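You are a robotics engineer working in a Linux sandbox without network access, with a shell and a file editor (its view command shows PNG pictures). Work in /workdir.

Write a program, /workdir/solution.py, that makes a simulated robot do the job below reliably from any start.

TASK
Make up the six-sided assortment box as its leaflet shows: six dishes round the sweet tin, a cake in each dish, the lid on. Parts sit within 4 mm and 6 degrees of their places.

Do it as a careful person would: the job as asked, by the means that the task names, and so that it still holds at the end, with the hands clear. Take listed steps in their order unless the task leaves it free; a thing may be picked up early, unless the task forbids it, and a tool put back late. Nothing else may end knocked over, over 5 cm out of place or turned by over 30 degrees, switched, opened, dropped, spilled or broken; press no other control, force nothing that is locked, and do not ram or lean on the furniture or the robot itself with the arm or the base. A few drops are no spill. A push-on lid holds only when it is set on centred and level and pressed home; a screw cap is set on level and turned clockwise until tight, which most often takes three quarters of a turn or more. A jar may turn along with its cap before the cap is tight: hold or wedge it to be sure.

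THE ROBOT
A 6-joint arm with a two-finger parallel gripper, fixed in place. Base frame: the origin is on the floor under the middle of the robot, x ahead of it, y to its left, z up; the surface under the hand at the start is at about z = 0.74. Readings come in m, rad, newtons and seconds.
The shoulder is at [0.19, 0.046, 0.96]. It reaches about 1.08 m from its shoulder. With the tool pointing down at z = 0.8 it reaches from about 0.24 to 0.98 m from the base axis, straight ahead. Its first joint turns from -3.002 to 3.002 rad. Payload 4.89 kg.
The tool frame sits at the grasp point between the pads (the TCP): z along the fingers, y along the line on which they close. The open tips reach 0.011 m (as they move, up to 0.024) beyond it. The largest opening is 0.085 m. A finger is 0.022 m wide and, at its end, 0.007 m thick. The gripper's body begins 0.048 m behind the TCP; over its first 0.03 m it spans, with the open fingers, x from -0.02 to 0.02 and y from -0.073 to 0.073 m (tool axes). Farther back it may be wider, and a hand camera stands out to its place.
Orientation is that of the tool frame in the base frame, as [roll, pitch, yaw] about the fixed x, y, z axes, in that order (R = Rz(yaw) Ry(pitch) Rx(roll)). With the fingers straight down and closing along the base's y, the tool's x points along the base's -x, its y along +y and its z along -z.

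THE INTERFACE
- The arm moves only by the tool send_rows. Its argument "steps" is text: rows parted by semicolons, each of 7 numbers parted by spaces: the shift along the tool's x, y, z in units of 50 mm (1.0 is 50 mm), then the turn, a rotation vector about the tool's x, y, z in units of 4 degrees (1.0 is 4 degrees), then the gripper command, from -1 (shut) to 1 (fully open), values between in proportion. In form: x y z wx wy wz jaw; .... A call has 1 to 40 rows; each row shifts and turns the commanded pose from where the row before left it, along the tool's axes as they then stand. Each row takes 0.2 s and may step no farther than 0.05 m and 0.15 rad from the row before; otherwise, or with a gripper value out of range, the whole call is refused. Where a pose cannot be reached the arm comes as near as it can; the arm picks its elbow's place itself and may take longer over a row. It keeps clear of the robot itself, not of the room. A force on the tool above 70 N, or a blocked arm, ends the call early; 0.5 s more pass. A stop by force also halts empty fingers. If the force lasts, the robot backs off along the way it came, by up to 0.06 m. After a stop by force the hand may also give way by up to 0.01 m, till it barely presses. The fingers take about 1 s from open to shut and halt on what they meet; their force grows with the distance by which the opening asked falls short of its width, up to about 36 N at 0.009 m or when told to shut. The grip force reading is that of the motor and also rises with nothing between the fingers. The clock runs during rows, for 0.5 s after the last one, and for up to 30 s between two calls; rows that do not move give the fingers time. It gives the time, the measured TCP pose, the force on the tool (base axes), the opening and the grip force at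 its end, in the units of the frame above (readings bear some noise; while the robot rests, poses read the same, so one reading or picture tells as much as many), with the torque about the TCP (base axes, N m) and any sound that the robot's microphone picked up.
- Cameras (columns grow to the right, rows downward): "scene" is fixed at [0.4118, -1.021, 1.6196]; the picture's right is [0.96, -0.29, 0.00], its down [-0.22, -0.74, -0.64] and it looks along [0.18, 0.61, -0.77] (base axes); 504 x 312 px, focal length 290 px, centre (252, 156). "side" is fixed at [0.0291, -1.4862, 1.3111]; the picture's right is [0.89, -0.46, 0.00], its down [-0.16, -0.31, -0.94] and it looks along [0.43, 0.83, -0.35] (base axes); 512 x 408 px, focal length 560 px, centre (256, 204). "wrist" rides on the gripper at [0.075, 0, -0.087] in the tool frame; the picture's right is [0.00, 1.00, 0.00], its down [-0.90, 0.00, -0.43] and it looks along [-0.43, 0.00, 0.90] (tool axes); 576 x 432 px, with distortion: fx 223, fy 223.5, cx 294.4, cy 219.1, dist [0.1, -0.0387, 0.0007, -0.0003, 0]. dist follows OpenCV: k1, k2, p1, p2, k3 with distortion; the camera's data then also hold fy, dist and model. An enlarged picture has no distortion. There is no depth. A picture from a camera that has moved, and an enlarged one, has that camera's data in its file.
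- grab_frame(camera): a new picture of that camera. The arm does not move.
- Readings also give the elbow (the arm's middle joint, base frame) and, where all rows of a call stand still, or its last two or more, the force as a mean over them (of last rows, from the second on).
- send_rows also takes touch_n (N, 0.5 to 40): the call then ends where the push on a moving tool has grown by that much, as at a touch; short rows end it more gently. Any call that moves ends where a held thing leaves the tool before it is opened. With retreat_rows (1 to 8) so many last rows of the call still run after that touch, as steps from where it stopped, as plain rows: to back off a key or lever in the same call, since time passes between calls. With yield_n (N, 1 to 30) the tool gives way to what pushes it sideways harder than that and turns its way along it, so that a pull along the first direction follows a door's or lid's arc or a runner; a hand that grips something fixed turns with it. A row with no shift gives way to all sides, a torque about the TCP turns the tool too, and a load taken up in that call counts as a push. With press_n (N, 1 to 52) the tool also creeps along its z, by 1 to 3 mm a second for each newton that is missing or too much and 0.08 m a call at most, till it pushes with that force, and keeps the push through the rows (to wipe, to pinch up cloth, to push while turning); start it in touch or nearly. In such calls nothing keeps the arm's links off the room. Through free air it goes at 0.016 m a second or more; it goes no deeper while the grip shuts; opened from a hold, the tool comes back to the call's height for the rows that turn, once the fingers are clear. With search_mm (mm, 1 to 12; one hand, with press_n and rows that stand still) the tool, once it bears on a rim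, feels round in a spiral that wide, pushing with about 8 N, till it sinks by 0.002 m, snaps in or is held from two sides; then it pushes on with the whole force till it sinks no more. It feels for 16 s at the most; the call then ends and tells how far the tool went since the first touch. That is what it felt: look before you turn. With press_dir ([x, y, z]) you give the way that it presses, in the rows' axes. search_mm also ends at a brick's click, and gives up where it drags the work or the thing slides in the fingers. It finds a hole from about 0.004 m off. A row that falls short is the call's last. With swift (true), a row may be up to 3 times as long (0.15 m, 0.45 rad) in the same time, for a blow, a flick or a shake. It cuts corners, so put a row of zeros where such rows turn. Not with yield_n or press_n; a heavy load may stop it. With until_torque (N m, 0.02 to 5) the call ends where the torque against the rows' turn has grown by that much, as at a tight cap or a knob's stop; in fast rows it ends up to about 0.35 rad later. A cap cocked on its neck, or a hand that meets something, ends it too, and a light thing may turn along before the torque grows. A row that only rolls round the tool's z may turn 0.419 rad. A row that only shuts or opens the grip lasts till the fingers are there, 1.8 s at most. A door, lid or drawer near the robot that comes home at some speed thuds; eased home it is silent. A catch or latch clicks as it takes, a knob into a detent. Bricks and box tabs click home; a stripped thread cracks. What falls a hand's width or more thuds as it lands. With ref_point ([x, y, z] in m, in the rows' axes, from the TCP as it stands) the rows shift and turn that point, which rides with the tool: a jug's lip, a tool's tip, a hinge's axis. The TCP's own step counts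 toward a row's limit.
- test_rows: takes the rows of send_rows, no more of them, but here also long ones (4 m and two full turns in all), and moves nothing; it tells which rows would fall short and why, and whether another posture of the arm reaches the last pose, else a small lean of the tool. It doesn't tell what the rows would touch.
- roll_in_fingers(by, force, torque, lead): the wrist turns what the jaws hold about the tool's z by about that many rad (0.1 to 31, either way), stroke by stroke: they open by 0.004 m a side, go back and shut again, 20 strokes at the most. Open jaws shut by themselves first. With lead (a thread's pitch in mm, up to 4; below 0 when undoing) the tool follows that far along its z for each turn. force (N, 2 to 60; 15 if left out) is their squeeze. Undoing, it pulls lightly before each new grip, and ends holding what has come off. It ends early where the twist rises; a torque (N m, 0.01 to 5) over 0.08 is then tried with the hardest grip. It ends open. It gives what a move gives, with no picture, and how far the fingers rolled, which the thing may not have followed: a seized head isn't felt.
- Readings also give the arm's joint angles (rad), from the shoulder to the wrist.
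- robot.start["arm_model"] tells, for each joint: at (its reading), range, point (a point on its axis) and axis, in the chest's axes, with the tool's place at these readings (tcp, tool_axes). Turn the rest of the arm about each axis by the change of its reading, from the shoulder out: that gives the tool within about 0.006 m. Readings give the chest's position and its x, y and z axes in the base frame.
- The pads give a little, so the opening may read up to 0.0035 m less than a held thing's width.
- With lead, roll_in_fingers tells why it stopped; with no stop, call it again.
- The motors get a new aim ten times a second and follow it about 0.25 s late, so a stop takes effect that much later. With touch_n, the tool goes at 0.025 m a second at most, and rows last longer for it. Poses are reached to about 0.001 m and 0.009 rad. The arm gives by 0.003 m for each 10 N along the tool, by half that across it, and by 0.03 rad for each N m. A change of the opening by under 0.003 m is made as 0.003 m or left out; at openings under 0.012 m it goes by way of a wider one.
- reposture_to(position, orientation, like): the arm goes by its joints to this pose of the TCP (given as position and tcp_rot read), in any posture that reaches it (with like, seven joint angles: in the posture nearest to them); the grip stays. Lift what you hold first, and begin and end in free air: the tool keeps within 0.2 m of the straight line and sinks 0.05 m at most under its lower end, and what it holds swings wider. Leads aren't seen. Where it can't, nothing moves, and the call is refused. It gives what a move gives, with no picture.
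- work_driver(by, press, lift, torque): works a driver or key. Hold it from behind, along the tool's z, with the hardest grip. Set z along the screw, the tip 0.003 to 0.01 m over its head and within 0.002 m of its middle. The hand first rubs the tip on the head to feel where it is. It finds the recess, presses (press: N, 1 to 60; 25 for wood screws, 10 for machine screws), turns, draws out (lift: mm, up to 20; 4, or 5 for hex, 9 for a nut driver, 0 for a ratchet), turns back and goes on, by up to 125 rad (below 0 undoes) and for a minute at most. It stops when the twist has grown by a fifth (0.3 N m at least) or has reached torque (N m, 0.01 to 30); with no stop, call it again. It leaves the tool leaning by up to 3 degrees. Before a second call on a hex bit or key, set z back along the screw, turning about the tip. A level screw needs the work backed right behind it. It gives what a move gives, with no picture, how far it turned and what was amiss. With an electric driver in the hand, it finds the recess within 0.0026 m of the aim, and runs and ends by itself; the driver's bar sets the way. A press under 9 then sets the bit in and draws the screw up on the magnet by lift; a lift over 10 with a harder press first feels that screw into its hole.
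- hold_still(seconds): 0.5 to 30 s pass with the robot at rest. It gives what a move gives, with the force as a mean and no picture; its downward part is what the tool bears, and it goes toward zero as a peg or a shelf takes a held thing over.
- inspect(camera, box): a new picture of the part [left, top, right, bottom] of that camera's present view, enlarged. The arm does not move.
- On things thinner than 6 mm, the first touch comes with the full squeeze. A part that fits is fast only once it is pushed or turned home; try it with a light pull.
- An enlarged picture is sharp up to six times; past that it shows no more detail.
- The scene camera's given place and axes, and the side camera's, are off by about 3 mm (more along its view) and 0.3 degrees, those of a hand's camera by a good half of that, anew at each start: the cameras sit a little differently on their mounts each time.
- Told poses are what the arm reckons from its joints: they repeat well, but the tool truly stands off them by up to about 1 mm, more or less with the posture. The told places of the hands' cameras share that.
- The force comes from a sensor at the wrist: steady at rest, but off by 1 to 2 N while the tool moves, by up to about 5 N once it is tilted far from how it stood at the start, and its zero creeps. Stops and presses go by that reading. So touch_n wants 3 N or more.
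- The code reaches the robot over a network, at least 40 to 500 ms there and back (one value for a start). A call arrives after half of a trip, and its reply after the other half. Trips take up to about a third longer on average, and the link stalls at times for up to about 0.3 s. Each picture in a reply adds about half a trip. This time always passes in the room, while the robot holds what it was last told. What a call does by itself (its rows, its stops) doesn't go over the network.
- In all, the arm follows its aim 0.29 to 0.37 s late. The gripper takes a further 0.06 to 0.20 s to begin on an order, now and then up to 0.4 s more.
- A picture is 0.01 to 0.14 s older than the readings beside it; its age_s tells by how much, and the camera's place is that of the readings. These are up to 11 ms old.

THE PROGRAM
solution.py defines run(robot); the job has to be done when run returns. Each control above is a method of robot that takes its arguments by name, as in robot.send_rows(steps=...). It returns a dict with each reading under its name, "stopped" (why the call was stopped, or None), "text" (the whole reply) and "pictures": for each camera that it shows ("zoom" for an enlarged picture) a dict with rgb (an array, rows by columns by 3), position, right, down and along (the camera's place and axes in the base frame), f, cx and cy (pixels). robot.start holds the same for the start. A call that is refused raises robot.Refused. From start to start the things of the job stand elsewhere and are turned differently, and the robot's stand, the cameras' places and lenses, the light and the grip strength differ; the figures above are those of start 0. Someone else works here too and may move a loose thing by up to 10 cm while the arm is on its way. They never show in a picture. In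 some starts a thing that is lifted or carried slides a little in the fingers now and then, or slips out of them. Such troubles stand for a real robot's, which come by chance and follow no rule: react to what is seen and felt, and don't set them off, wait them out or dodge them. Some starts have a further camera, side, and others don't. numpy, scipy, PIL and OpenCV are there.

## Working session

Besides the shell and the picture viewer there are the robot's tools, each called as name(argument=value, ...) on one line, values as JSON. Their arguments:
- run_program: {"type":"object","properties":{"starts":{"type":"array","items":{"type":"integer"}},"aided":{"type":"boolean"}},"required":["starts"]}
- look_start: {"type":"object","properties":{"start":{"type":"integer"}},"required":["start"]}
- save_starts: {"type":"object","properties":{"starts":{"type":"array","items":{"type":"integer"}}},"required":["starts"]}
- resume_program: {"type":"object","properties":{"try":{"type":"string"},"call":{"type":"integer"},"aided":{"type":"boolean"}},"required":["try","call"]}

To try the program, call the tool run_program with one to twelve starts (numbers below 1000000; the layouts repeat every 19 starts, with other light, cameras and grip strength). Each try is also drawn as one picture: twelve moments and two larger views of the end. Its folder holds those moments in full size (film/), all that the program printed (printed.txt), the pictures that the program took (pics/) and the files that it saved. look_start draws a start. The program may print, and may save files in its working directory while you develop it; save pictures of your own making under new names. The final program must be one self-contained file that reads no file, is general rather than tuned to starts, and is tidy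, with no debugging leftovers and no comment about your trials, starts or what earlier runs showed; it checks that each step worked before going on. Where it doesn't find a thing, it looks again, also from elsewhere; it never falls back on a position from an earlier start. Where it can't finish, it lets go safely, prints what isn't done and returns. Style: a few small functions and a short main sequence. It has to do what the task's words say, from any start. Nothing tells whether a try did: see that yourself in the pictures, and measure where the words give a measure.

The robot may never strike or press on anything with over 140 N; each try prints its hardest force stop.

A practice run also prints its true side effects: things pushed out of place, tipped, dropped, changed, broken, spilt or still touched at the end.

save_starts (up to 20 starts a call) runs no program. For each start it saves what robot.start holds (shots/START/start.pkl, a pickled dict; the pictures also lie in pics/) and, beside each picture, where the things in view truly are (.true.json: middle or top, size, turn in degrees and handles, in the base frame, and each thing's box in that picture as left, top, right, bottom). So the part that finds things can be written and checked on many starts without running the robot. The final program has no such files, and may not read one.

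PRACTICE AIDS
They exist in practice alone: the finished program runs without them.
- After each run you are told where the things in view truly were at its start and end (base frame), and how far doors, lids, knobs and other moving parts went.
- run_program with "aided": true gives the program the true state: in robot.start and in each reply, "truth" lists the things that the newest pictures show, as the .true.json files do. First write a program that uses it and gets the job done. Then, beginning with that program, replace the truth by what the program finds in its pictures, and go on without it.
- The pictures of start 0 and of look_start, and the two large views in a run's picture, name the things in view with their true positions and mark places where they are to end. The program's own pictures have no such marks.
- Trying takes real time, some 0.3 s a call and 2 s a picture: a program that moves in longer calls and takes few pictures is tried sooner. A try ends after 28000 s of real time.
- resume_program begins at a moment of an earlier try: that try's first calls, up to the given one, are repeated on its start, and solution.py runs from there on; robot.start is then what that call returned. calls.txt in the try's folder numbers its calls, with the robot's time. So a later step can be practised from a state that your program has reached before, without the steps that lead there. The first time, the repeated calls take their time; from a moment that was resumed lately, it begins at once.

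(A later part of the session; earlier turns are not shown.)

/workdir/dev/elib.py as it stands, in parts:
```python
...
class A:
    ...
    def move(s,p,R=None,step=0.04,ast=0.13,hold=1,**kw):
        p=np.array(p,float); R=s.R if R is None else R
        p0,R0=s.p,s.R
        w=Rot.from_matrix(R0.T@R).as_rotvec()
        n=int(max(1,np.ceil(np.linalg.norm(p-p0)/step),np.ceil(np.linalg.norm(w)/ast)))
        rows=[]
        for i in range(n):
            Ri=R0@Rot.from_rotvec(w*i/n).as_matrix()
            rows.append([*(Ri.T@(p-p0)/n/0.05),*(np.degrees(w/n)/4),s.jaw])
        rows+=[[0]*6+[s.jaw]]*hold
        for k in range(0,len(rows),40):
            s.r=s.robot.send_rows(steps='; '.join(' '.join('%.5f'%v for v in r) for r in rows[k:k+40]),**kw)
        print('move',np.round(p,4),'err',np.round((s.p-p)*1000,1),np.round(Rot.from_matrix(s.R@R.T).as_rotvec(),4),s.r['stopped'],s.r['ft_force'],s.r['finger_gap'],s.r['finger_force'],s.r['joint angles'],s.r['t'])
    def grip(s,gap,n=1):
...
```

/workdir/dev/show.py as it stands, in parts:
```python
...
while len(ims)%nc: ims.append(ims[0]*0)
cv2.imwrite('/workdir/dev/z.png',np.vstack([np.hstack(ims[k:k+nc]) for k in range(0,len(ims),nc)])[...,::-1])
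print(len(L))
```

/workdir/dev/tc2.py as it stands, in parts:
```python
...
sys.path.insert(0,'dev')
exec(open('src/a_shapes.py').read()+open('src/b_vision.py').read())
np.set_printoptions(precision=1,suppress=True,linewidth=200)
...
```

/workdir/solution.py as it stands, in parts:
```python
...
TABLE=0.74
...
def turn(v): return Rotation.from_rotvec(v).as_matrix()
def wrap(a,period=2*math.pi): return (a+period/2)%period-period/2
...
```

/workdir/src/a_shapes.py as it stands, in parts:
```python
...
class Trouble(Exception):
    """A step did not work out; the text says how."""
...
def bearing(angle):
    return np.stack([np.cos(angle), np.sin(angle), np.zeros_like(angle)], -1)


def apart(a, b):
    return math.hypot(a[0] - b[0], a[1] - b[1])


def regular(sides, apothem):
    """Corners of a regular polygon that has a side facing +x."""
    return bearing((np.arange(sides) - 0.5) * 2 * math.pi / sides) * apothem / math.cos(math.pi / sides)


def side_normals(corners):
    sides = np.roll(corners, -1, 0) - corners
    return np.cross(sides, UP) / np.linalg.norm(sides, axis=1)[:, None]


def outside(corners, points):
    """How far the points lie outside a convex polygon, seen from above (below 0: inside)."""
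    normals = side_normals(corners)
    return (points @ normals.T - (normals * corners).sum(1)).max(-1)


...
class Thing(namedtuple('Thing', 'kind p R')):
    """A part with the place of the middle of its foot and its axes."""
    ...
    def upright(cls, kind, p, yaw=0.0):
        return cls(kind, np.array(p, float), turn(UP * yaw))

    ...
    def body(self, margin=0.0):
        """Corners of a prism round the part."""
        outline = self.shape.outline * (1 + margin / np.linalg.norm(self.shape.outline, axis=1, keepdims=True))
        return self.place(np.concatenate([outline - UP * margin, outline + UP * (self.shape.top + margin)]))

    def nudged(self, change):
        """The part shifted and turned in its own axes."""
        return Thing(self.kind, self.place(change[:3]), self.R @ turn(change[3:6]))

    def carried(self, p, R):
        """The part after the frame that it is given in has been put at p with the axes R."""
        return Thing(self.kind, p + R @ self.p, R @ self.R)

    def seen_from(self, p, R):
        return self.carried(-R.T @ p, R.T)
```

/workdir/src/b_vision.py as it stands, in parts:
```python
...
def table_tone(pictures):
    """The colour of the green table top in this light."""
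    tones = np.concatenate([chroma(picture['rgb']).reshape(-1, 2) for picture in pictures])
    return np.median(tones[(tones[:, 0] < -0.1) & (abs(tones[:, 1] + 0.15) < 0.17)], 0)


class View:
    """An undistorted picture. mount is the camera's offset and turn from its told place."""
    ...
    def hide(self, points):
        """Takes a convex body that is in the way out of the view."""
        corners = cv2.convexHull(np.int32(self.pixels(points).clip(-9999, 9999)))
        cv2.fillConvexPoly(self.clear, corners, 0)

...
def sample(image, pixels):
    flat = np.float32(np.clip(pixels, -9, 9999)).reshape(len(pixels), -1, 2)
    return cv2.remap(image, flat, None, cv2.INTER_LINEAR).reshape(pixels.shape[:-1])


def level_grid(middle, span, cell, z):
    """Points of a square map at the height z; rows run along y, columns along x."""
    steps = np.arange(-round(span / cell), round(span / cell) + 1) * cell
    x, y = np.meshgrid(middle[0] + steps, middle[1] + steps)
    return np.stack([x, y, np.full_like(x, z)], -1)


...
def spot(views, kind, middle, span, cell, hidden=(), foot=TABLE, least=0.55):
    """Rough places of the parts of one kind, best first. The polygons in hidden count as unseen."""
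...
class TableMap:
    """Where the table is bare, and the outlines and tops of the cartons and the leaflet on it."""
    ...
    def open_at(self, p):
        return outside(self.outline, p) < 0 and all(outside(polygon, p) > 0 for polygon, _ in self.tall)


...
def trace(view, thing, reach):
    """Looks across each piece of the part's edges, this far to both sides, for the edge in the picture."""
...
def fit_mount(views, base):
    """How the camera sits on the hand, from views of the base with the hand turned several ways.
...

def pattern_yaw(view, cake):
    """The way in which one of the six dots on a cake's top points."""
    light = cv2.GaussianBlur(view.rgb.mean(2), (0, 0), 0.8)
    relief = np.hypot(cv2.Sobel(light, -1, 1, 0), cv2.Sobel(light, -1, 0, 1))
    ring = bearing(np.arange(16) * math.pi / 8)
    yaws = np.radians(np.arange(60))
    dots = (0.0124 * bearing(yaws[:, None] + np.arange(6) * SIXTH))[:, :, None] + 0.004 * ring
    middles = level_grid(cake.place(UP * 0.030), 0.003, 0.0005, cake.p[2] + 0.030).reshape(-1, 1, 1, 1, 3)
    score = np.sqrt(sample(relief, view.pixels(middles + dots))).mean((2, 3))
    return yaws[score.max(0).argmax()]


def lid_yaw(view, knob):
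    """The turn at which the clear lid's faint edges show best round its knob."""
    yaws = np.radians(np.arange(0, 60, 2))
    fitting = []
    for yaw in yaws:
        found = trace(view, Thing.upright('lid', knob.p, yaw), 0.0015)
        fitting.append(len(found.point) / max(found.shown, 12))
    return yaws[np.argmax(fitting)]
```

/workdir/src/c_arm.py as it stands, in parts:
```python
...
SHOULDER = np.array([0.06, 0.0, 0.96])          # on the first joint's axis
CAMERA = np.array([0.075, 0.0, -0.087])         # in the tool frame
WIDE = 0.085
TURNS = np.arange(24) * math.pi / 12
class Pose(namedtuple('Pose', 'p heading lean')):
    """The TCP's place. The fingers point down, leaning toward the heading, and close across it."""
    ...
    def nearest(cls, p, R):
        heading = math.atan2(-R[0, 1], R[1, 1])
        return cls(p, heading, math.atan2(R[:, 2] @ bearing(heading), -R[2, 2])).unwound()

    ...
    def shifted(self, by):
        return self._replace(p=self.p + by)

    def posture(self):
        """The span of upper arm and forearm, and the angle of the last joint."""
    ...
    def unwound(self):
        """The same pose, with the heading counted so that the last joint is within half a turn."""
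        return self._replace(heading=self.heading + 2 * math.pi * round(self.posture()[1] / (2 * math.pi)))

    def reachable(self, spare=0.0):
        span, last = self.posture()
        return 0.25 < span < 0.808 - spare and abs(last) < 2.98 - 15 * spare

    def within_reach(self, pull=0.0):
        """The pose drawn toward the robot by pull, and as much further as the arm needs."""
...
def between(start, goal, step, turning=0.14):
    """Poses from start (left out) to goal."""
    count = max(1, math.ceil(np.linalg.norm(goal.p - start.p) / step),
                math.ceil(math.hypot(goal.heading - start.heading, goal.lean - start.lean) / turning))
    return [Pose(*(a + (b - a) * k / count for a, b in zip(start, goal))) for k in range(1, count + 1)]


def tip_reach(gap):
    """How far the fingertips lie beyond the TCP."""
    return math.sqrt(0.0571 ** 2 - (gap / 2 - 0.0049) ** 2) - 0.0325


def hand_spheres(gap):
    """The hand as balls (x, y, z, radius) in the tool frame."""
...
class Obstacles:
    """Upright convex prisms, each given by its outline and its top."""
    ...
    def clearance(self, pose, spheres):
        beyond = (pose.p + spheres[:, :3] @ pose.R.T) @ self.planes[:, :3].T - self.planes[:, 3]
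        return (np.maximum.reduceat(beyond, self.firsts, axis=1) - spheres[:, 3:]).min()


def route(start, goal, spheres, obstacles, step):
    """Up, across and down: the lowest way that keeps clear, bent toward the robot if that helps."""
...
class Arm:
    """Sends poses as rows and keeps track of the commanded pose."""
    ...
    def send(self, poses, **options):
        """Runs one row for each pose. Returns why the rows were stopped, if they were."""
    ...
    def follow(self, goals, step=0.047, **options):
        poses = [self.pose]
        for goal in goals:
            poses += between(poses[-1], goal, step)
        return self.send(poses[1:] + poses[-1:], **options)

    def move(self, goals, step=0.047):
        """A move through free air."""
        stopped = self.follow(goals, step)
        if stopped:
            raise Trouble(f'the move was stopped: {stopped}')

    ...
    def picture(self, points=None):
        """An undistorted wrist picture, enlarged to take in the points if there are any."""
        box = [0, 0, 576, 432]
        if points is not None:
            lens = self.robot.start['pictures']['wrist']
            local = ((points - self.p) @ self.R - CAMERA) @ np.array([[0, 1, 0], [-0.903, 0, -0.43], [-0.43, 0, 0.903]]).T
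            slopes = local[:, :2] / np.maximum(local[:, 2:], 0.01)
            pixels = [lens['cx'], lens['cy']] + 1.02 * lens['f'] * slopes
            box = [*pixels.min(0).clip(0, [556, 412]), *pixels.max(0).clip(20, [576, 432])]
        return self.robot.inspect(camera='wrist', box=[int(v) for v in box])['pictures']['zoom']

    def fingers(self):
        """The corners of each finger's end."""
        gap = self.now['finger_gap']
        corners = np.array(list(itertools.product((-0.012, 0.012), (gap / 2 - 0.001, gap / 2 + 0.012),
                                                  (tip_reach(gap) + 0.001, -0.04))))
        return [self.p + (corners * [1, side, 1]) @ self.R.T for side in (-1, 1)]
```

```bash
cd /workdir && python - <<'E'
s=open('src/b_vision.py').read()
a=s.index('def pattern_yaw'); b=s.index('def lid_yaw')
new='''def read_pattern(view, cake):
    """The cake turned so that one of the six dots on its top points along x, and tilted so that
    the pattern's middle is where the picture shows it. None if no pattern shows."""
    cell, span = 0.00025, 0.024
    light = sample(view.rgb.mean(2), view.pixels(cake.place(level_grid((0, 0), span, cell, 0.029))))
    grooves = np.sqrt(np.maximum(0, cv2.GaussianBlur(light, (0, 0), 3) - cv2.GaussianBlur(light, (0, 0), 1.2)))
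    yaws = np.radians(np.arange(60))
    ring = bearing(np.arange(16) * math.pi / 8)
    dots = (0.012 * bearing(yaws[:, None] + np.arange(6) * SIXTH))[:, :, None] + 0.0034 * ring
    lines = np.concatenate([dots.reshape(60, -1, 3), np.tile(0.006 * ring, (60, 2, 1))], 1)
    middles = level_grid((0, 0), 0.005, 0.0005, 0).reshape(-1, 1, 1, 3)
    score = sample(grooves, ((middles + lines)[..., :2] + span) / cell).mean(2)
    middle, yaw = np.unravel_index(score.argmax(), score.shape)
    if score.max() < 1.2 * score[:, abs(wrap(yaws - yaws[yaw], SIXTH)) > 0.25].max():
        return None
    offset = middles[middle].ravel()
    R = turn(np.cross(UP, offset) / 0.010 * (np.linalg.norm(offset) > 0.0012))
    return Thing(cake.kind, cake.place(0.019 * (UP - R @ UP)), cake.R @ R @ turn(UP * yaws[yaw]))


'''
open('src/b_vision.py','w').write(s[:a]+new+s[b:])
s=open('src/c_arm.py').read()
s=s.replace('''            pixels = [lens['cx'], lens['cy']] + 1.02 * lens['f'] * slopes
''','''            square = (slopes ** 2).sum(1, keepdims=True).clip(0, 2)
            bulge = 1 + lens['dist'][0] * square + lens['dist'][1] * square ** 2
            pixels = [lens['cx'], lens['cy']] + lens['f'] * slopes * bulge
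''')
open('src/c_arm.py','w').write(s)
E
cat > src/d_bench.py <<'E'


# ---------------------------------------------------------------- looking round

ON_TABLE = np.array([3, 3, 0.01, 0.01, 0.01, 60]) * 1e-3        # how unsure a guess is: x, y, z and the three turns
ANY_HEIGHT = np.array([3, 3, 4, 0.01, 0.01, 60]) * 1e-3


def prisms(thing):
    """The part as obstacles: the walls of a hollow one, else its whole body."""
    outline = thing.outline
    if thing.kind in ('base', 'dish'):
        inward = side_normals(outline) * (0.009 if thing.kind == 'base' else WALL)
        return [(np.array([a, b, b - step, a - step]), thing.top)
                for a, b, step in zip(outline, np.roll(outline, -1, 0), inward)]
    return [(outline, thing.top)] + (prisms(thing._replace(kind='knob')) if thing.kind == 'lid' else [])


def disc(middle, radius, top=0.0):
    return np.concatenate([middle + regular(8, radius) + UP * z for z in (0, top)])


def azimuth(p):
    return math.atan2(p[1] - SHOULDER[1], p[0] - SHOULDER[0])


class Bench:
    """The arm, what is known about the things on the table, and the ways of finding out."""

    def __init__(self, robot):
        self.arm = Arm(robot)
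        self.tone = table_tone([robot.start['pictures']['wrist']])
        self.mount = np.zeros(6)
        self.base = self.table = None
        self.loose = []         # parts that are not yet in their places
        self.packed = {}        # parts in their places, by step, in the base's axes
        self.held = None        # the part in the fingers, in the tool's axes
        self.misses = []        # where a part seemed to be and was not

    def in_box(self):
        return [part.carried(self.base.p, self.base.R) for part in self.packed.values()]

    def obstacles(self):
        things = [self.base, *self.loose, *self.in_box()]
        return Obstacles(self.table.tall + [prism for thing in things for prism in prisms(thing)])

    def travel(self, goal):
        spheres = hand_spheres(self.arm.gap)
        if self.held:
            rim = self.held.place(self.held.shape.edges.point[::2, 0] * [1, 1, 0])
            spheres = np.concatenate([spheres, np.c_[rim, np.zeros(len(rim))]])
        step = 0.03 if self.held else 0.042
        self.arm.move(route(self.arm.pose, goal, spheres, self.obstacles(), step), step + 0.005)

    def view(self, points=None):
        view = View(self.arm.picture(points), self.tone, self.mount)
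        for finger in self.arm.fingers():
            view.hide(finger)
        return view

    def look_over(self, middle, radius, height):
        """A view of a disc from as nearly straight above as the arm can reach."""
        obstacles, spheres, options = self.obstacles(), hand_spheres(WIDE), []
        for heading, lean in itertools.product(TURNS, (0, -0.15, -0.3, -0.45, 0.15)):
            eye = middle + UP * height - bearing(heading) * max(0, radius - (0.32 - lean) * height)
            wanted = Pose(eye - Pose(eye, heading, lean).R @ CAMERA, heading, lean).unwound()
            pose = wanted.within_reach()
            if abs(pose.posture()[1]) < 2.95 and obstacles.clearance(pose, spheres) > 0.015:
                cost = 60 * apart(pose.p, wanted.p) + 3 * abs(lean) + 0.3 * abs(pose.heading - self.arm.pose.heading)
                options.append((cost, len(options), pose))
        if not options:
            raise Trouble('the camera cannot get over the place')
        self.arm.gap = WIDE
        self.travel(min(options)[-1])
        return self.view(disc(middle, radius, 0.03))

    def sweep(self, azimuths):
        """Wide views from high over the table."""
        arm, views = self.arm, []
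        arm.gap = WIDE
        arm.move([pose.within_reach() for pose in between(arm.pose, arm.pose.shifted(UP * (1.12 - arm.pose.p[2])), 0.04)])
        for angle in sorted(azimuths, reverse=azimuth(arm.p) > np.mean(azimuths)):
            arm.move([Pose(SHOULDER + 0.68 * bearing(angle) + 0.16 * UP, angle + math.pi / 2, -0.15).unwound()])
            views.append(self.view())
        return views

    def find_base(self):
        """Finds the base and the table's outline, and learns how the camera sits on the hand."""
        scene = self.arm.robot.grab_frame(camera='scene')['pictures']['scene']
        seen = spot([View(scene, table_tone([scene]), np.zeros(6))], 'base', (0.5, 0), 0.7, 0.008, least=0.4)
        for azimuths in ([azimuth(seen[0].p)] if seen else [], np.arange(-1.5, 1.6, 0.3)):
            views = self.sweep(azimuths) if len(azimuths) else []
            for base in spot(views, 'base', (0.4, 0), 0.8, 0.004) if views else []:
                views = []
                for turned, z in ((1.9, 0.97), (0, 0.97), (-1.9, 0.97), (-1.9, 0.87), (0, 0.87)):
                    pose = Pose(np.array([*base.p[:2], z]), azimuth(base.p) + turned, 0.0)
                    self.arm.move([pose.unwound().within_reach()])
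                    views.append(self.view(disc(base.p, 0.155)))
                mount, base, error = fit_mount(views, base)
                if error < 0.6:
                    self.mount, self.base = mount, base
                    return
        raise Trouble('the base was not found')

    def survey(self, shift=0.0):
        """Maps the table afresh and lists the loose parts on it."""
        views = self.sweep(azimuth(self.base.p) + shift + np.arange(-2.5, 3) * 0.28)
        self.table = TableMap(views)
        middle = self.table.outline.mean(0)
        self.loose = []
        self.refind_base()
        for kind, count in (('dish', 6), ('tin', 1), *((cake, 2) for cake in CAKES), ('knob', 1)):
            found = spot(views, kind, middle, 0.8, 0.004 if kind == 'dish' else 0.003, [self.base.outline],
                         least={'knob': 0.15, 'tin': 0.4}.get(kind, 0.5))
            found = sorted((thing for thing in found if self.table.open_at(thing.p)), key=self.missed)
            name = 'lid' if kind == 'knob' else kind
            count -= sum(part.kind == name for part in self.packed.values())
            self.loose += [thing._replace(kind=name) for thing in found[:count]]
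        for lid in self.of_kind('lid'):
            self.examine(lid)

    def missed(self, thing):
        return sum(miss.kind == thing.kind and apart(miss.p, thing.p) < 0.02 for miss in self.misses)

    def of_kind(self, kind):
        return [thing for thing in self.loose if thing.kind == kind]

    def forget(self, thing):
        self.loose = [other for other in self.loose if other.kind != thing.kind or apart(other.p, thing.p) > 0.035]

    def note(self, thing):
        self.forget(thing)
        self.loose.append(thing)
        return thing

    def refind_base(self):
        """Looks into the box from above, notes where its base stands and returns the view."""
        for radius, height in ((0.15, 0.30), (0.27, 0.42), (0.15, 0.30)):
            view = self.look_over(self.base.p, radius, height)
            base, share = fit(view, self.base, ON_TABLE)
            if share > 0.6 and radius < 0.2:
                self.base = base
                return view
            for base in spot([view], 'base', self.base.p, 0.3, 0.003, least=0.1)[:1]:
                self.base = Thing.upright('base', base.p, self.base.yaw + wrap(base.yaw - self.base.yaw, SIXTH))
        raise Trouble('the base is not where it was')

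    def examine(self, rough):
        """Looks at a loose part from above and returns it as it really lies, or None."""
        kind = 'knob' if rough.kind == 'lid' else rough.kind
        radius, height = {'lid': (0.15, 0.30), 'dish': (0.09, 0.23)}.get(rough.kind, (0.05, 0.22))
        view = self.look_over(rough.p, radius, height)
        self.forget(rough)
        guesses = spot([view], kind, rough.p, radius + 0.02, 0.002 if kind == 'dish' else 0.001, foot=rough.p[2])
        for guess in sorted(guesses, key=lambda guess: apart(guess.p, rough.p))[:2]:
            thing, share = fit(view, guess, ANY_HEIGHT if kind in CAKES else ON_TABLE)
            if share > 0.55 and kind in CAKES:
                thing = read_pattern(view, thing)
            if share > 0.55 and thing:
                if kind == 'knob':
                    lid = Thing.upright('lid', thing.p, lid_yaw(view, thing))
                    thing = fit(view, lid, ON_TABLE * [0.05, 0.05, 1, 1, 1, 0.5], (0.002, 0.001))[0]
                    for tin in spot([view], 'tin', thing.p, 0.14, 0.002)[:1 - len(self.of_kind('tin'))]:
                        self.note(tin)
                return self.note(thing)
        self.misses.append(rough._replace(kind=kind))
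        return None

    def find(self, kind):
        """The loose part of this kind that is nearest to the robot, exactly as it lies."""
        for shift in (None, 0.0, 0.14, -0.07):
            if shift is not None:
                self.survey(shift)
            known = sorted(self.of_kind(kind), key=lambda thing: (self.missed(thing), apart(thing.p, SHOULDER)))
            thing = self.examine(known[0]) if known else None
            if thing:
                return thing
        raise Trouble(f'no {kind} was found')
E
cat > src/e_steps.py <<'E'


# ---------------------------------------------------------------- picking and placing

# Height of the fingertips over the part's foot; openings to come down with, to hold with and to let go with.
Grip = namedtuple('Grip', 'tips wide shut loose')
GRIPS = {'dish': Grip(0.0065, 0.026, 0.0, 0.015), 'tin': Grip(0.027, 0.080, 0.053, 0.070),
         'lid': Grip(0.055, 0.055, 0.018, 0.042), **{cake: Grip(0.018, 0.060, 0.037, 0.051) for cake in CAKES}}
FLOOR = 0.003           # of the base, and of a dish
CARRY = 0.045           # a carried part's height over the table
TOUCH = 4.0


def places():
    """Where the parts belong, in the base's axes and in the leaflet's order."""
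    angles = np.arange(6) * SIXTH
    return ([Thing.upright('dish', 0.070 * bearing(angle) + FLOOR * UP, angle) for angle in angles]
            + [Thing.upright('tin', FLOOR * UP)]
            + [Thing.upright(kind, 0.075 * bearing(angle) + 2 * FLOOR * UP, angle) for kind, angle in zip(CAKES * 2, angles)]
            + [Thing.upright('lid', 0.012 * UP)])


def alike(goal):
    """All the ways round in which a part looks the same."""
    return [goal.nudged([0, 0, 0, 0, 0, yaw]) for yaw in np.arange(0, 6.28, goal.shape.period or math.pi / 6)]


def holds(thing, any_wall):
    """Poses for taking the part. A dish goes into the box by its short wall."""
    grip = GRIPS[thing.kind]
    spots = [(np.zeros(3), heading) for heading in TURNS]
    if thing.kind == 'dish':
        normals = side_normals(WEDGE)
        middles = (WEDGE + np.roll(WEDGE, -1, 0) - normals * WALL) / 2
        spots = [(middles[wall], thing.yaw + math.atan2(normals[wall, 1], normals[wall, 0]) + side * math.pi / 2)
                 for wall in (range(4) if any_wall else [2]) for side in (-1, 1)]
    for (point, heading), lean in itertools.product(spots, (0, 0.12, -0.12, 0.24, -0.24, 0.36, -0.36, 0.48, -0.48, 0.6)):
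        pad = thing.place(point + UP * (grip.tips + 0.006)) + UP * 0.011 * abs(math.sin(lean))
        yield Pose(pad - Pose(pad, heading, lean).R[:, 2] * (tip_reach(grip.shut) - 0.006), heading, lean).unwound()


def pose_for(held, goal):
    """The pose of the hand that brings the held part to the goal."""
    pose = Pose.nearest(goal.p, goal.R @ held.R.T)
    return pose._replace(p=goal.p - pose.R @ held.p).unwound()


def plan(bench, thing, goals, any_wall=False):
    """The best hold on the part, with the one of the goals to take it to. None if nothing works."""
    grip, obstacles = GRIPS[thing.kind], bench.obstacles()

    def awkwardness(pose, gap):
        if not (pose.reachable(0.006) and pose.shifted(UP * 0.07).reachable()):
            return math.inf
        room = obstacles.clearance(pose, hand_spheres(gap))
        return 6 * abs(pose.lean) + 400 * max(0, 0.008 - room) + (room < 0.0005) * math.inf if room < 0.0005 else \
            6 * abs(pose.lean) + 400 * max(0, 0.008 - room)

    best, least = None, math.inf
    takes = [(awkwardness(take, grip.wide) + 0.15 * abs(take.heading - bench.arm.pose.heading), take)
             for take in holds(thing, any_wall)]
    for first, take in sorted(takes, key=lambda entry: entry[0]):
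        held = thing.seen_from(take.p, take.R)
        for goal in goals if first < least else []:
            put = pose_for(held, goal)
            cost = (first + awkwardness(put, grip.loose) + 0.3 * abs(put.heading - take.heading)
                    + 2 * apart(goal.p, thing.p) + 12 * held.carried(put.p, put.R).tilt)
            if cost < least:
                best, least = (take, goal), cost
    return best


def see_held(bench, also=()):
    """Checks that the part is still in the fingers and notes how it sits there. Returns the view."""
    arm = bench.arm
    guess = bench.held.carried(arm.p, arm.R)
    view = bench.view(np.concatenate([guess.body(0.012), *also]))
    if guess.kind == 'dish':
        thing, share = fit(view, guess, np.array([0.5, 3, 2, 60, 10, 15]) * 1e-3, (0.006, 0.003, 0.0015, 0.001))
    elif guess.kind == 'lid':
        knob, share = fit(view, guess._replace(kind='knob'), np.array([1.5, 1.5, 1, 0.01, 0.01, 0.01]) * 1e-3)
        thing = fit(view, knob._replace(kind='lid'), np.array([0.1, 0.1, 0.1, 5, 5, 20]) * 1e-3, (0.003, 0.001))[0]
    else:
        thing, share = fit(view, guess, np.array([2, 2, 1, 20, 20, 0.01]) * 1e-3)
    if share < 0.4:
        raise Trouble(f'the {guess.kind} is not in the fingers')
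    bench.held = thing.seen_from(arm.p, arm.R)
    if thing.kind != 'lid':
        view.hide(thing.body(0.002))
    return view


def pick_up(bench, thing, take):
    arm, grip = bench.arm, GRIPS[thing.kind]
    target = thing._replace(kind='knob') if thing.kind == 'lid' else thing
    arm.gap = grip.wide
    bench.travel(take.shifted(UP * (target.shape.top - grip.tips + 0.014)))
    spread = np.array([0.5, 0.5, 3, 0.01, 0.01, 0.01] if thing.kind in CAKES else [1.5, 1.5, 0.01, 0.01, 0.01, 10]) * 1e-3
    seen, share = fit(bench.view(target.body(0.015)), target, spread)
    if share < 0.45:
        raise Trouble(f'the {thing.kind} no longer lies where it was')
    thing, take = seen._replace(kind=thing.kind), take.shifted(seen.p - thing.p)
    if arm.follow([take], 0.005, touch_n=TOUCH):
        raise Trouble(f'the fingers met something on the way to the {thing.kind}')
    arm.grip(grip.shut)
    bench.forget(thing)
    bench.held = thing.seen_from(arm.p, arm.R)
    arm.move([take.shifted(UP * 0.006), take.shifted(UP * max(0.03, TABLE + CARRY + 0.015 * (thing.kind == 'lid') - thing.p[2]))], 0.015)
    see_held(bench)


def let_go(bench):
    """Opens the fingers and lifts them clear. Returns the part where it was left."""
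    arm, thing = bench.arm, bench.held.carried(bench.arm.p, bench.arm.R)
    arm.grip(GRIPS[thing.kind].loose)
    bench.held = None
    arm.move([arm.pose.shifted(UP * 0.045).within_reach()], 0.015)
    return thing


def lower(bench, goal, slack=0.002):
    """Lowers the held part to the goal, feeling for a touch. Tells whether it got there."""
    pose = pose_for(bench.held, goal)
    bench.arm.follow([pose], 0.003, touch_n=TOUCH)
    return bench.arm.p[2] - pose.p[2] < slack


def set_aside(bench, thing):
    """Moves a part to a free place on the table that is in easy reach."""
    bench.survey()
    thing = bench.note(thing)
    table, size = bench.table, np.linalg.norm(thing.shape.outline, axis=1).max()
    free = table.bare & (outside(table.outline, table.grid) < 0)
    for other in [bench.base, *bench.loose]:
        free &= outside(other.outline, table.grid) > 0
    room = cv2.distanceTransform(np.uint8(free), cv2.DIST_L2, 5) * table.CELL
    cost = (np.linalg.norm(table.grid - thing.p, axis=-1) + 9 * np.maximum(0, size + 0.04 - room)
            + 9 * np.maximum(0, abs(np.linalg.norm((table.grid - SHOULDER)[..., :2], axis=-1) - 0.63) - 0.15))
    spot_ = table.grid[np.unravel_index(np.where(room > size + 0.01, cost, 99).argmin(), cost.shape)]
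    way = plan(bench, thing, [Thing.upright(thing.kind, [*spot_[:2], TABLE], yaw) for yaw in thing.yaw + TURNS[::2]], True)
    if not way or room.max() <= size + 0.01:
        raise Trouble(f'the {thing.kind} cannot be moved aside')
    take, goal = way
    pick_up(bench, thing, take)
    bench.travel(pose_for(bench.held, goal).shifted(UP * 0.03))
    see_held(bench)
    bench.arm.move([pose_for(bench.held, goal).shifted(UP * 0.008)])
    lower(bench, goal)
    return bench.note(let_go(bench))


def roomiest(bench, goal):
    """The dish shifted to where it passes the base's wall and its neighbours with most room."""
    shifts = level_grid((0, 0), 0.003, 0.00025, 0).reshape(-1, 1, 3)
    corners = goal.outline + shifts
    room = -outside(bench.base.place(regular(6, 0.109)), corners).max(1)
    for other in bench.in_box():
        normals = side_normals(other.outline)
        room = np.minimum(room, (corners @ normals.T - (normals * other.outline).sum(1)).min(1).max(1))
    best = (room - 0.05 * np.linalg.norm(shifts[:, 0], axis=1)).argmax()
    return goal._replace(p=goal.p + shifts[best, 0])


def seat(bench, place, step):
    """Brings the held part over its place in the box, and down into it."""
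    arm = bench.arm
    hover = UP * {'dish': 0.030, 'lid': 0.030}.get(place.kind, 0.028)
    for _ in range(4):
        bench.travel(pose_for(bench.held, place.carried(bench.base.p, bench.base.R)).shifted(hover))
        base, share = fit(see_held(bench, [bench.base.body(0.005)]), bench.base, ON_TABLE * [0.5, 0.5, 1, 1, 1, 0.2])
        if share < 0.4:
            raise Trouble('the base is not where it was')
        bench.base = base
        goal = place.carried(base.p, base.R)
        entry = roomiest(bench, goal).nudged([0, 0, 0.0015, 0, 0, 0]) if goal.kind == 'dish' else goal
        arm.move([pose_for(bench.held, entry).shifted(hover - UP * 0.002)])
        if lower(bench, entry, 0.005):
            if goal.kind == 'dish':
                lower(bench, goal.nudged([0.0008, -0.001 * (0 < step < 5), 0.0005, 0, 0, 0]))
            if goal.kind == 'lid':
                arm.send([arm.pose] * 10, press_n=30)
            return let_go(bench)
        arm.move([arm.pose.shifted(UP * 0.008)])
    raise Trouble(f'the {place.kind} does not go down into its place')


# ---------------------------------------------------------------- the job

def check(bench, view, step):
    """The part that lies at a step's place, if any, and whether it sits well there."""
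    place = places()[step].carried(bench.base.p, bench.base.R)
    target = place._replace(kind='knob') if place.kind == 'lid' else place
    if place.kind != 'dish':
        target = min(spot([view], target.kind, target.p, 0.07, 0.001, foot=target.p[2]) or [target],
                     key=lambda thing: apart(thing.p, place.p))
    thing, share = fit(view, target, ANY_HEIGHT * [1, 1, 0.1, 1, 1, 0.5])
    if share > 0.5 and place.kind in CAKES:
        thing = read_pattern(view, thing)
    if share <= 0.5 or not thing:
        return None, False
    thing = thing._replace(kind=place.kind)
    turned = abs(wrap(thing.yaw - place.yaw, place.shape.period)) if place.kind in ('dish', *CAKES) else 0
    return thing, apart(thing.p, place.p) < 0.0027 and turned < 0.07 and thing.tilt < 0.1


def fill(bench, step):
    """Gets one part into its place."""
    place, thing = places()[step], None
    for _ in range(8):
        try:
            thing = bench.examine(thing) if thing else bench.find(place.kind)
            if not thing:
                continue
            for lid in bench.of_kind('lid'):
                if place.kind != 'lid' and outside(lid.outline, thing.p) < 0:
                    set_aside(bench, bench.examine(lid))
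                    thing = bench.examine(thing)
            way = plan(bench, thing, alike(place.carried(bench.base.p, bench.base.R)))
            if not way:
                thing = set_aside(bench, thing)
                continue
            pick_up(bench, thing, way[0])
            bench.note(seat(bench, way[1].seen_from(bench.base.p, bench.base.R), step))
            left = bench.loose[-1]
            thing, good = check(bench, bench.refind_base(), step)
            bench.forget(left)
            if good:
                bench.packed[step] = thing.seen_from(bench.base.p, bench.base.R)
                return
        except Trouble as trouble:
            print(f'Step {step + 1}: {trouble}.')
            raise
    raise Trouble(f'the {place.kind} could not be put in its place')


def run(robot):
    bench = Bench(robot)
    try:
        bench.find_base()
        bench.survey()
        leaflet = max(bench.table.tall, key=lambda prism: prism[1])[0]
        bench.base = min(alike(bench.base), key=lambda base: outside(leaflet, base.place([0.1, 0, 0])) + 0.3 * apart(leaflet.mean(0), base.place([0.1, 0, 0])))
        for step in range(len(places())):
            fill(bench, step)
    except Trouble as trouble:
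        print(f'Not done: {trouble}.')
E
cat > dev/debug.py <<'E'


# ================= DEBUG (dev only)
import os, sys, traceback, pickle, time
np.set_printoptions(precision=1, suppress=True, linewidth=200)
_LOG = open('log.txt', 'w'); _N = [0]; _B = [None]
def _log(*a): print('%6.1f' % (_B[0].arm.now['t'] if _B[0] else 0), *a, file=_LOG, flush=True)
def _t(th): return 'None' if th is None else '%s(%.1f %.1f z%.1f y%.1f t%.1f)' % (th.kind, *(th.p - [0, 0, TABLE]) * 1e3, math.degrees(th.yaw), math.degrees(th.tilt))
def _p(p): return '[%.0f %.0f z%.0f h%.2f l%.2f]' % (*(p.p - [0, 0, TABLE]) * 1e3, p.heading, p.lean)
_init = Bench.__init__
def _i(self, robot): _init(self, robot); _B[0] = self
Bench.__init__ = _i
_view = Bench.view
def _v(self, points=None):
    v = _view(self, points); _N[0] += 1; v.n = _N[0]; v.im = np.uint8(v.rgb).copy()
    pickle.dump(dict(pic=dict(rgb=np.uint8(v.rgb), position=v.told, right=v.told_axes[:, 0], down=v.told_axes[:, 1], along=v.told_axes[:, 2], f=v.f, cx=v.middle[0] + .5, cy=v.middle[1] + .5),
                     tone=self.tone, mount=self.mount, p=self.arm.p, R=self.arm.R, gap=self.arm.now['finger_gap'], fingers=self.arm.fingers(), held=self.held and tuple(self.held), base=self.base and tuple(self.base),
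                     truth=self.arm.now.get('truth'), who=sys._getframe(1).f_code.co_name), open('v%03d.pkl' % v.n, 'wb'))
    return v
Bench.view = _v
_fit = fit
def fit(view, guess, spread, *a, **k):
    th, q = _fit(view, guess, spread, *a, **k)
    d = th.seen_from(guess.p, guess.R)
    _log('  fit#%d' % view.n, sys._getframe(1).f_code.co_name, _t(th), 'q%.2f' % q, 'd', d.p * 1e3, np.degrees(Rotation.from_matrix(d.R).as_rotvec()))
    cv2.polylines(view.im, [np.int32(view.pixels(th.place(th.shape.outline + UP * th.shape.face)).clip(-9999, 9999) * 16)], True, (0, 0, 255), 1, cv2.LINE_AA, 4)
    for p in trace(view, th, 0.001).pixel: cv2.circle(view.im, tuple(np.int32(p)), 1, (0, 255, 255), -1)
    cv2.imwrite('d%03d.jpg' % view.n, np.uint8(view.im * (0.7 + 0.3 * view.clear[..., None]))[..., ::-1])
    return th, q
_rp = read_pattern
def read_pattern(view, cake):
    th = _rp(view, cake); _log('  pattern', _t(th)); return th
_send = Arm.send
def _s(self, poses, **o):
    r = _send(self, poses, **o); g = poses[-1]
    _log('   send', len(poses), _p(g), 'gap %.0f/%.1f F%.1f' % (self.gap * 1e3, self.now['finger_gap'] * 1e3, self.now['finger_force']), 'err', (self.p - g.p) * 1e3, Rotation.from_matrix(self.R @ g.R.T).as_rotvec() * 1e3, 'f', np.array(self.now['ft_force']), o or '', 'STOP ' + r if r else '', self.now.get('sound') or self.now.get('sounds') or '')
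    if r or o.get('press_n'): _log('   text', self.now['text'][:400].replace('\n', ' | '))
    return r
Arm.send = _s
def _wrap(name, owner=None):
    f = getattr(owner, name) if owner else globals()[name]
    def show(x): return _t(x) if isinstance(x, Thing) else _p(x) if isinstance(x, Pose) else '(' + ', '.join(show(y) for y in x) + ')' if isinstance(x, tuple) else str(x) if isinstance(x, (int, float, str, bool, np.bool_)) or x is None else '.'
    def g(*a, **k):
        _log('>', name, *(show(x) for x in a[1:])); t0 = time.process_time()
        try: r = f(*a, **k)
        except Trouble as e: _log('!', name, e); raise
        if r is not None or name in ('plan', 'examine'): _log('<', name, show(r), 'cpu %.1f' % (time.process_time() - t0))
        if name == 'survey': _log('  loose', ' '.join(_t(x) for x in a[0].loose), 'tall', [(np.round(o.mean(0)[:2], 2).tolist(), h) for o, h in a[0].table.tall])
        return r
    setattr(owner, name, g) if owner else globals().__setitem__(name, g)
for _n in ('plan', 'pick_up', 'set_aside', 'seat', 'check', 'fill', 'let_go', 'lower', 'roomiest', 'recover', 'put_back'):
    if _n in globals(): _wrap(_n)
for _n in ('survey', 'examine', 'find_base'): _wrap(_n, Bench)
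_run = run
def run(robot):
    try: _run(robot)
    except Exception: _log(traceback.format_exc()); raise
    finally: print('t', _B[0].arm.now['t'], 'views', _N[0], 'packed', len(_B[0].packed))
E
cat > build.sh <<'E'
#!/bin/bash
cd /workdir; cat src/[a-z]_*.py > solution.py
[ "$1" = final ] || cat dev/debug.py >> solution.py
python -m pyflakes solution.py 2>/dev/null | head; python -c "import ast;ast.parse(open('solution.py').read())"; wc -l solution.py
E
chmod +x build.sh; ./build.sh
```

```text
1043 solution.py
```

```bash
cd /workdir && df -h . | tail -1; du -sh runs
```

```text
/dev/vda        252G  1.8G   80G   3% /
338M	runs
```

run_program(starts=[0,4])

```text
start 0: the program ran to its end; ended at 70 s after 41 calls; force stops 0; side effects: wedge dish is still touched; picture: runs/008_start0/film.png
truly, at the start (base frame, m): assortment box base middle [0.811, -0.381, 0.752], turned -94.0 degrees; wedge dish middle [0.597, -0.171, 0.749], turned 66.0 degrees; wedge dish middle [0.528, 0.0, 0.749], turned 147.0 degrees; wedge dish middle [0.733, -0.123, 0.749], turned 84.0 degrees; wedge dish middle [0.719, 0.049, 0.749], turned -70.0 degrees; wedge dish middle [0.89, -0.146, 0.749], turned -79.0 degrees; wedge dish middle [0.87, 0.008, 0.749], turned 106.0 degrees; lotus cake middle [0.583, -0.328, 0.755], turned 160.0 degrees; mung bean cake middle [0.531, -0.761, 0.755], turned -84.0 degrees; taro cake middle [0.497, -0.364, 0.755], turned -162.0 degrees; lotus cake middle [0.61, -0.439, 0.761], turned 158.0 degrees; mung bean cake middle [0.478, -0.48, 0.755], turned -153.0 degrees; taro cake middle [0.522, -0.678, 0.755], turned -97.0 degrees; round sweet tin middle [0.83, -0.674, 0.762], turned -88.0 degrees; assortment box lid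 middle [0.83, -0.635, 0.778], turned -60.0 degrees
truly, at the end (base frame, m): assortment box base middle [0.811, -0.381, 0.752], turned -94.0 degrees; wedge dish middle [0.597, -0.171, 0.749], turned 66.0 degrees; wedge dish middle [0.879, -0.388, 0.776], turned -93.0 degrees; wedge dish middle [0.733, -0.123, 0.749], turned 84.0 degrees; wedge dish middle [0.719, 0.049, 0.749], turned -70.0 degrees; wedge dish middle [0.89, -0.146, 0.749], turned -79.0 degrees; wedge dish middle [0.87, 0.008, 0.749], turned 106.0 degrees; lotus cake middle [0.583, -0.328, 0.755], turned 160.0 degrees; mung bean cake middle [0.531, -0.761, 0.755], turned -84.0 degrees; taro cake middle [0.497, -0.364, 0.755], turned -162.0 degrees; lotus cake middle [0.61, -0.439, 0.761], turned 158.0 degrees; mung bean cake middle [0.478, -0.48, 0.755], turned -153.0 degrees; taro cake middle [0.522, -0.678, 0.755], turned -97.0 degrees; round sweet tin middle [0.83, -0.674, 0.762], turned -88.0 degrees; assortment box lid middle [0.83, -0.635, 0.778], turned -60.0 degrees; assortment box leaflet middle [1.064, -0.35, 0.873], turned -90.0 degrees
Step 1: the dish is not in the fingers.
Not done: the dish is not in the fingers.
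t 70.1 views 18 packed 0

start 4: the program ran to its end; ended at 70 s after 39 calls; force stops 0; side effects: wedge dish is still touched; picture: runs/008_start4/film.png
truly, at the start (base frame, m): assortment box base middle [0.819, -0.053, 0.752], turned -88.0 degrees; wedge dish middle [0.61, 0.175, 0.749], turned -116.0 degrees; wedge dish middle [0.648, 0.328, 0.749], turned 89.0 degrees; wedge dish middle [0.784, 0.189, 0.749], turned -92.0 degrees; wedge dish middle [0.766, 0.346, 0.749], turned 111.0 degrees; wedge dish middle [0.901, 0.181, 0.749], turned 101.0 degrees; wedge dish middle [0.915, 0.336, 0.749], turned -3.0 degrees; lotus cake middle [0.588, -0.317, 0.758], turned 86.0 degrees; mung bean cake middle [0.592, -0.377, 0.759], turned -90.0 degrees; taro cake middle [0.607, -0.173, 0.761], turned -2.0 degrees; lotus cake middle [0.54, -0.203, 0.755], turned 115.0 degrees; mung bean cake middle [0.544, 0.034, 0.755], turned -130.0 degrees; taro cake middle [0.479, -0.37, 0.755], turned 155.0 degrees; round sweet tin middle [0.85, -0.383, 0.762], turned -81.0 degrees; assortment box lid middle [0.83, -0.335, 0.778], turned -60.0 degrees; cake board middle [0.632, -0.26, 0.743], turned -90.0 degrees
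truly, at the end (base frame, m): assortment box base middle [0.819, -0.053, 0.752], turned -88.0 degrees; wedge dish middle [0.607, 0.177, 0.79], turned -116.0 degrees; wedge dish middle [0.648, 0.328, 0.749], turned 89.0 degrees; wedge dish middle [0.784, 0.189, 0.749], turned -92.0 degrees; wedge dish middle [0.766, 0.346, 0.749], turned 111.0 degrees; wedge dish middle [0.901, 0.181, 0.749], turned 101.0 degrees; wedge dish middle [0.915, 0.336, 0.749], turned -3.0 degrees; lotus cake middle [0.588, -0.317, 0.758], turned 86.0 degrees; mung bean cake middle [0.592, -0.377, 0.759], turned -90.0 degrees; taro cake middle [0.607, -0.173, 0.761], turned -2.0 degrees; lotus cake middle [0.54, -0.203, 0.755], turned 115.0 degrees; mung bean cake middle [0.544, 0.034, 0.755], turned -130.0 degrees; taro cake middle [0.479, -0.37, 0.755], turned 155.0 degrees; round sweet tin middle [0.85, -0.383, 0.762], turned -81.0 degrees; assortment box lid middle [0.83, -0.335, 0.778], turned -60.0 degrees; flat sweet carton middle [0.79, 0.52, 0.785], turned 0.0 degrees
Step 1: the dish is not in the fingers.
Not done: the dish is not in the fingers.
t 69.2 views 17 packed 0
```

```bash
cd /workdir && cat > dev/m.py <<'E'
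import sys,glob,cv2,numpy as np,pickle,os
# m.py rundir n,n,a-b [cols] [width]
d=glob.glob('/workdir/runs/'+sys.argv[1])[-1]; idx=[]
for p in sys.argv[2].split(','):
    idx+=list(range(int(p.split('-')[0]),int(p.split('-')[-1])+1))
nc=int(sys.argv[3]) if len(sys.argv)>3 else 3; W=int(sys.argv[4]) if len(sys.argv)>4 else 520; H=W*3//4
ims=[]
for i in idx:
    f=f'{d}/d{i:03d}.jpg'
    im=cv2.imread(f) if os.path.exists(f) else pickle.load(open(f'{d}/v{i:03d}.pkl','rb'))['pic']['rgb'][...,::-1]
    k=min(W/im.shape[1],H/im.shape[0]); im=cv2.resize(im,None,fx=k,fy=k,interpolation=cv2.INTER_AREA if k<1 else cv2.INTER_LINEAR)[:H,:W]
    o=np.zeros((H,W,3),np.uint8); o[:im.shape[0],:im.shape[1]]=im; cv2.putText(o,str(i),(5,20),0,.6,(0,255,255),2); ims.append(o)
while len(ims)%nc: ims.append(ims[0]*0)
cv2.imwrite('/workdir/dev/z.png',np.vstack([np.hstack(ims[k:k+nc]) for k in range(0,len(ims),nc)]))
E
tail -32 runs/008_start0/log.txt | cut -c1-230; tail -9 runs/008_start4/log.txt | cut -c1-230; python dev/m.py 008_start0 13-18
```

```text
  28.1    send 6 [739 -34 z380 h1.52 l-0.15] gap 85/85.3 F0.0 err [ 0.4  0.1 -0.5] [-2.   0.5 -0.6] f [0.  0.4 0. ]   
  30.1    send 6 [703 -220 z380 h1.24 l-0.15] gap 85/85.3 F0.1 err [ 0.1  0.2 -0.8] [-0.5 -1.5  1.7] f [-0.2  0.7  0. ]   
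  32.2    send 6 [617 -389 z380 h0.96 l-0.15] gap 85/85.3 F0.0 err [ 0.   0.1 -1.1] [-3.2 -4.5  5.3] f [0.5 0.6 0.4]   
  34.2    send 6 [488 -528 z380 h0.68 l-0.15] gap 85/85.3 F0.1 err [ 0.3  0.4 -2.1] [-0.5 -0.4 -3.4] f [0.4 0.  0. ]   
  36.2    send 6 [326 -626 z380 h0.40 l-0.15] gap 85/85.3 F0.1 err [ 0.3  0.4 -2.4] [ 5.5  1.2 -4.4] f [ 0.3  0.2 -0.1]   
  41.3    send 20 [829 -371 z213 h0.52 l0.00] gap 85/85.3 F0.1 err [-0.4  1.3 -2.1] [ 2.4 -0.9 -2. ] f [-0.1 -0.1  0.5]   
  41.3   fit#13 refind_base base(811.0 -381.1 z-0.0 y55.8 t0.0) q1.00 d [ 0.1  0.  -0. ] [-0.  0. -0.]
  41.3 > examine lid(825.3 -631.7 z0.0 y0.0 t0.0)
  47.4    send 15 [802 -592 z195 h2.09 l-0.30] gap 85/85.3 F0.1 err [-0.1  1.5 -2.5] [1.1 0.  0.4] f [-0.3  0.2  0.1]   
  47.4   fit#14 examine knob(830.2 -635.4 z0.0 y-0.0 t0.0) q1.00 d [-0.1  0.3  0. ] [-0. -0. -0.]
  47.4   fit#14 examine lid(830.3 -635.3 z-0.0 y29.1 t0.0) q0.27 d [ 0. -0. -0.] [-0.   0.  -0.9]
  47.4 < examine lid(830.3 -635.3 z-0.0 y29.1 t0.0) cpu 0.2
  47.4   loose dish(595.3 -171.7 z0.0 y156.0 t0.0) dish(731.3 -123.7 z0.0 y174.0 t0.0) dish(527.3 0.3 z0.0 y-120.0 t0.0) dish(867.3 8.3 z0.0 y-162.0 t0.0) dish(887.3 -147.7 z0.0 y12.0 t0.0) dish(719.3 48.3 z0.0 y18.0 t0.0) tin(825
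  47.4 > fill 0
  47.4 > examine dish(527.3 0.3 z0.0 y-120.0 t0.0)
  52.5    send 21 [498 51 z143 h2.09 l0.00] gap 85/85.3 F0.0 err [ 0.5  1.2 -1.6] [-0.8  1.4 -1.8] f [-0.2  0.1 -0.1]   
  52.5   fit#15 examine dish(528.5 -0.2 z-0.0 y-122.3 t0.0) q1.00 d [-0.2  1.3 -0. ] [ 0.   0.  -2.3]
  52.5 < examine dish(528.5 -0.2 z-0.0 y-122.3 t0.0) cpu 0.5
  52.5 > plan dish(528.5 -0.2 z-0.0 y-122.3 t0.0) .
  52.5 < plan ([548 31 z31 h-0.56 l0.00], dish(880.8 -386.1 z3.0 y-4.2 t0.0)) cpu 0.0
  52.5 > pick_up dish(528.5 -0.2 z-0.0 y-122.3 t0.0) [548 31 z31 h-0.56 l0.00]
  59.3    send 23 [548 31 z57 h-0.56 l0.00] gap 26/26.5 F0.2 err [-0.1  0.8 -1.7] [ 4.1 -0.2 -1.7] f [ 0.1  0.  -0.1]   
  59.3   fit#16 pick_up dish(528.4 -0.3 z-0.0 y-122.4 t0.0) q1.00 d [ 0.2 -0.  -0. ] [ 0.  -0.  -0.1]
  61.5    send 7 [548 31 z31 h-0.56 l0.00] gap 26/26.5 F0.0 err [-0.   0.7 -1.6] [ 4.1 -0.2  0.3] f [-0.3 -0.2 -0.2] {'touch_n': 4.0}  
  63.4    send 3 [548 31 z31 h-0.56 l0.00] gap 0/4.1 F31.7 err [0.1 0.5 0.4] [-6.2  6.3 -1.7] f [0.5 0.8 5.3]   
  65.1    send 5 [548 31 z76 h-0.56 l0.00] gap 0/2.8 F30.4 err [-0.1  0.6 -1.8] [ 4.1 -0.2  0.3] f [-0.2  0.1 -0.2]   
  65.1   fit#17 see_held dish(531.9 -1.9 z40.9 y-123.6 t6.1) q0.46 d [-0.2  3.9 -1.4] [ 6.   0.2 -1.3]
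  65.1 > seat dish(70.0 0.0 z-737.0 y0.0 t0.0) 0
  70.1    send 21 [844 -385 z66 h1.52 l-0.11] gap 0/2.8 F30.9 err [-0.2  0.6 -2. ] [-0.5 -1.6 -3. ] f [0.1 0.4 0.1]   
  70.1   fit#18 see_held dish(880.6 -384.4 z29.1 y-4.6 t3.2) q0.33 d [-0.2  1.3 -2. ] [ 3.1  0.  -0.2]
  70.1 ! seat the dish is not in the fingers
  70.1 ! fill the dish is not in the fingers
  58.4 > pick_up dish(609.6 175.0 z-0.0 y-26.2 t0.0) [577 191 z31 h1.11 l0.00]
  62.2    send 7 [577 191 z57 h1.11 l0.00] gap 26/26.5 F0.1 err [-0.9 -0.3 -0.5] [ 1.1 -2.3  0.9] f [-0.2  0.   0.1]   
  62.2   fit#16 pick_up dish(609.8 175.4 z-0.0 y-26.2 t0.0) q1.00 d [0.1 0.4 0. ] [-0. -0.  0.]
  65.0    send 7 [577 192 z31 h1.11 l0.00] gap 26/26.5 F0.1 err [-1.2 -0.4 -1. ] [ 1.1 -2.3  0.9] f [-0.5  0.5  0. ] {'touch_n': 4.0}  
  67.1    send 3 [577 192 z31 h1.11 l0.00] gap 0/4.3 F17.5 err [-1.1 -0.4 -0.4] [-1.6 -7.7  0.9] f [-0.1  0.5  2.2]   
  69.2    send 5 [577 192 z76 h1.11 l0.00] gap 0/2.7 F16.0 err [-0.9 -0.1 -0.3] [ 1.1 -2.3 -0.1] f [-0.2  0.1 -0.8]   
  69.2   fit#17 see_held dish(609.5 175.1 z44.7 y-27.1 t3.4) q0.28 d [-0.  -0.7 -0.2] [ 3.4  0.1 -0.8]
  69.2 ! pick_up the dish is not in the fingers
  69.2 ! fill the dish is not in the fingers
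```

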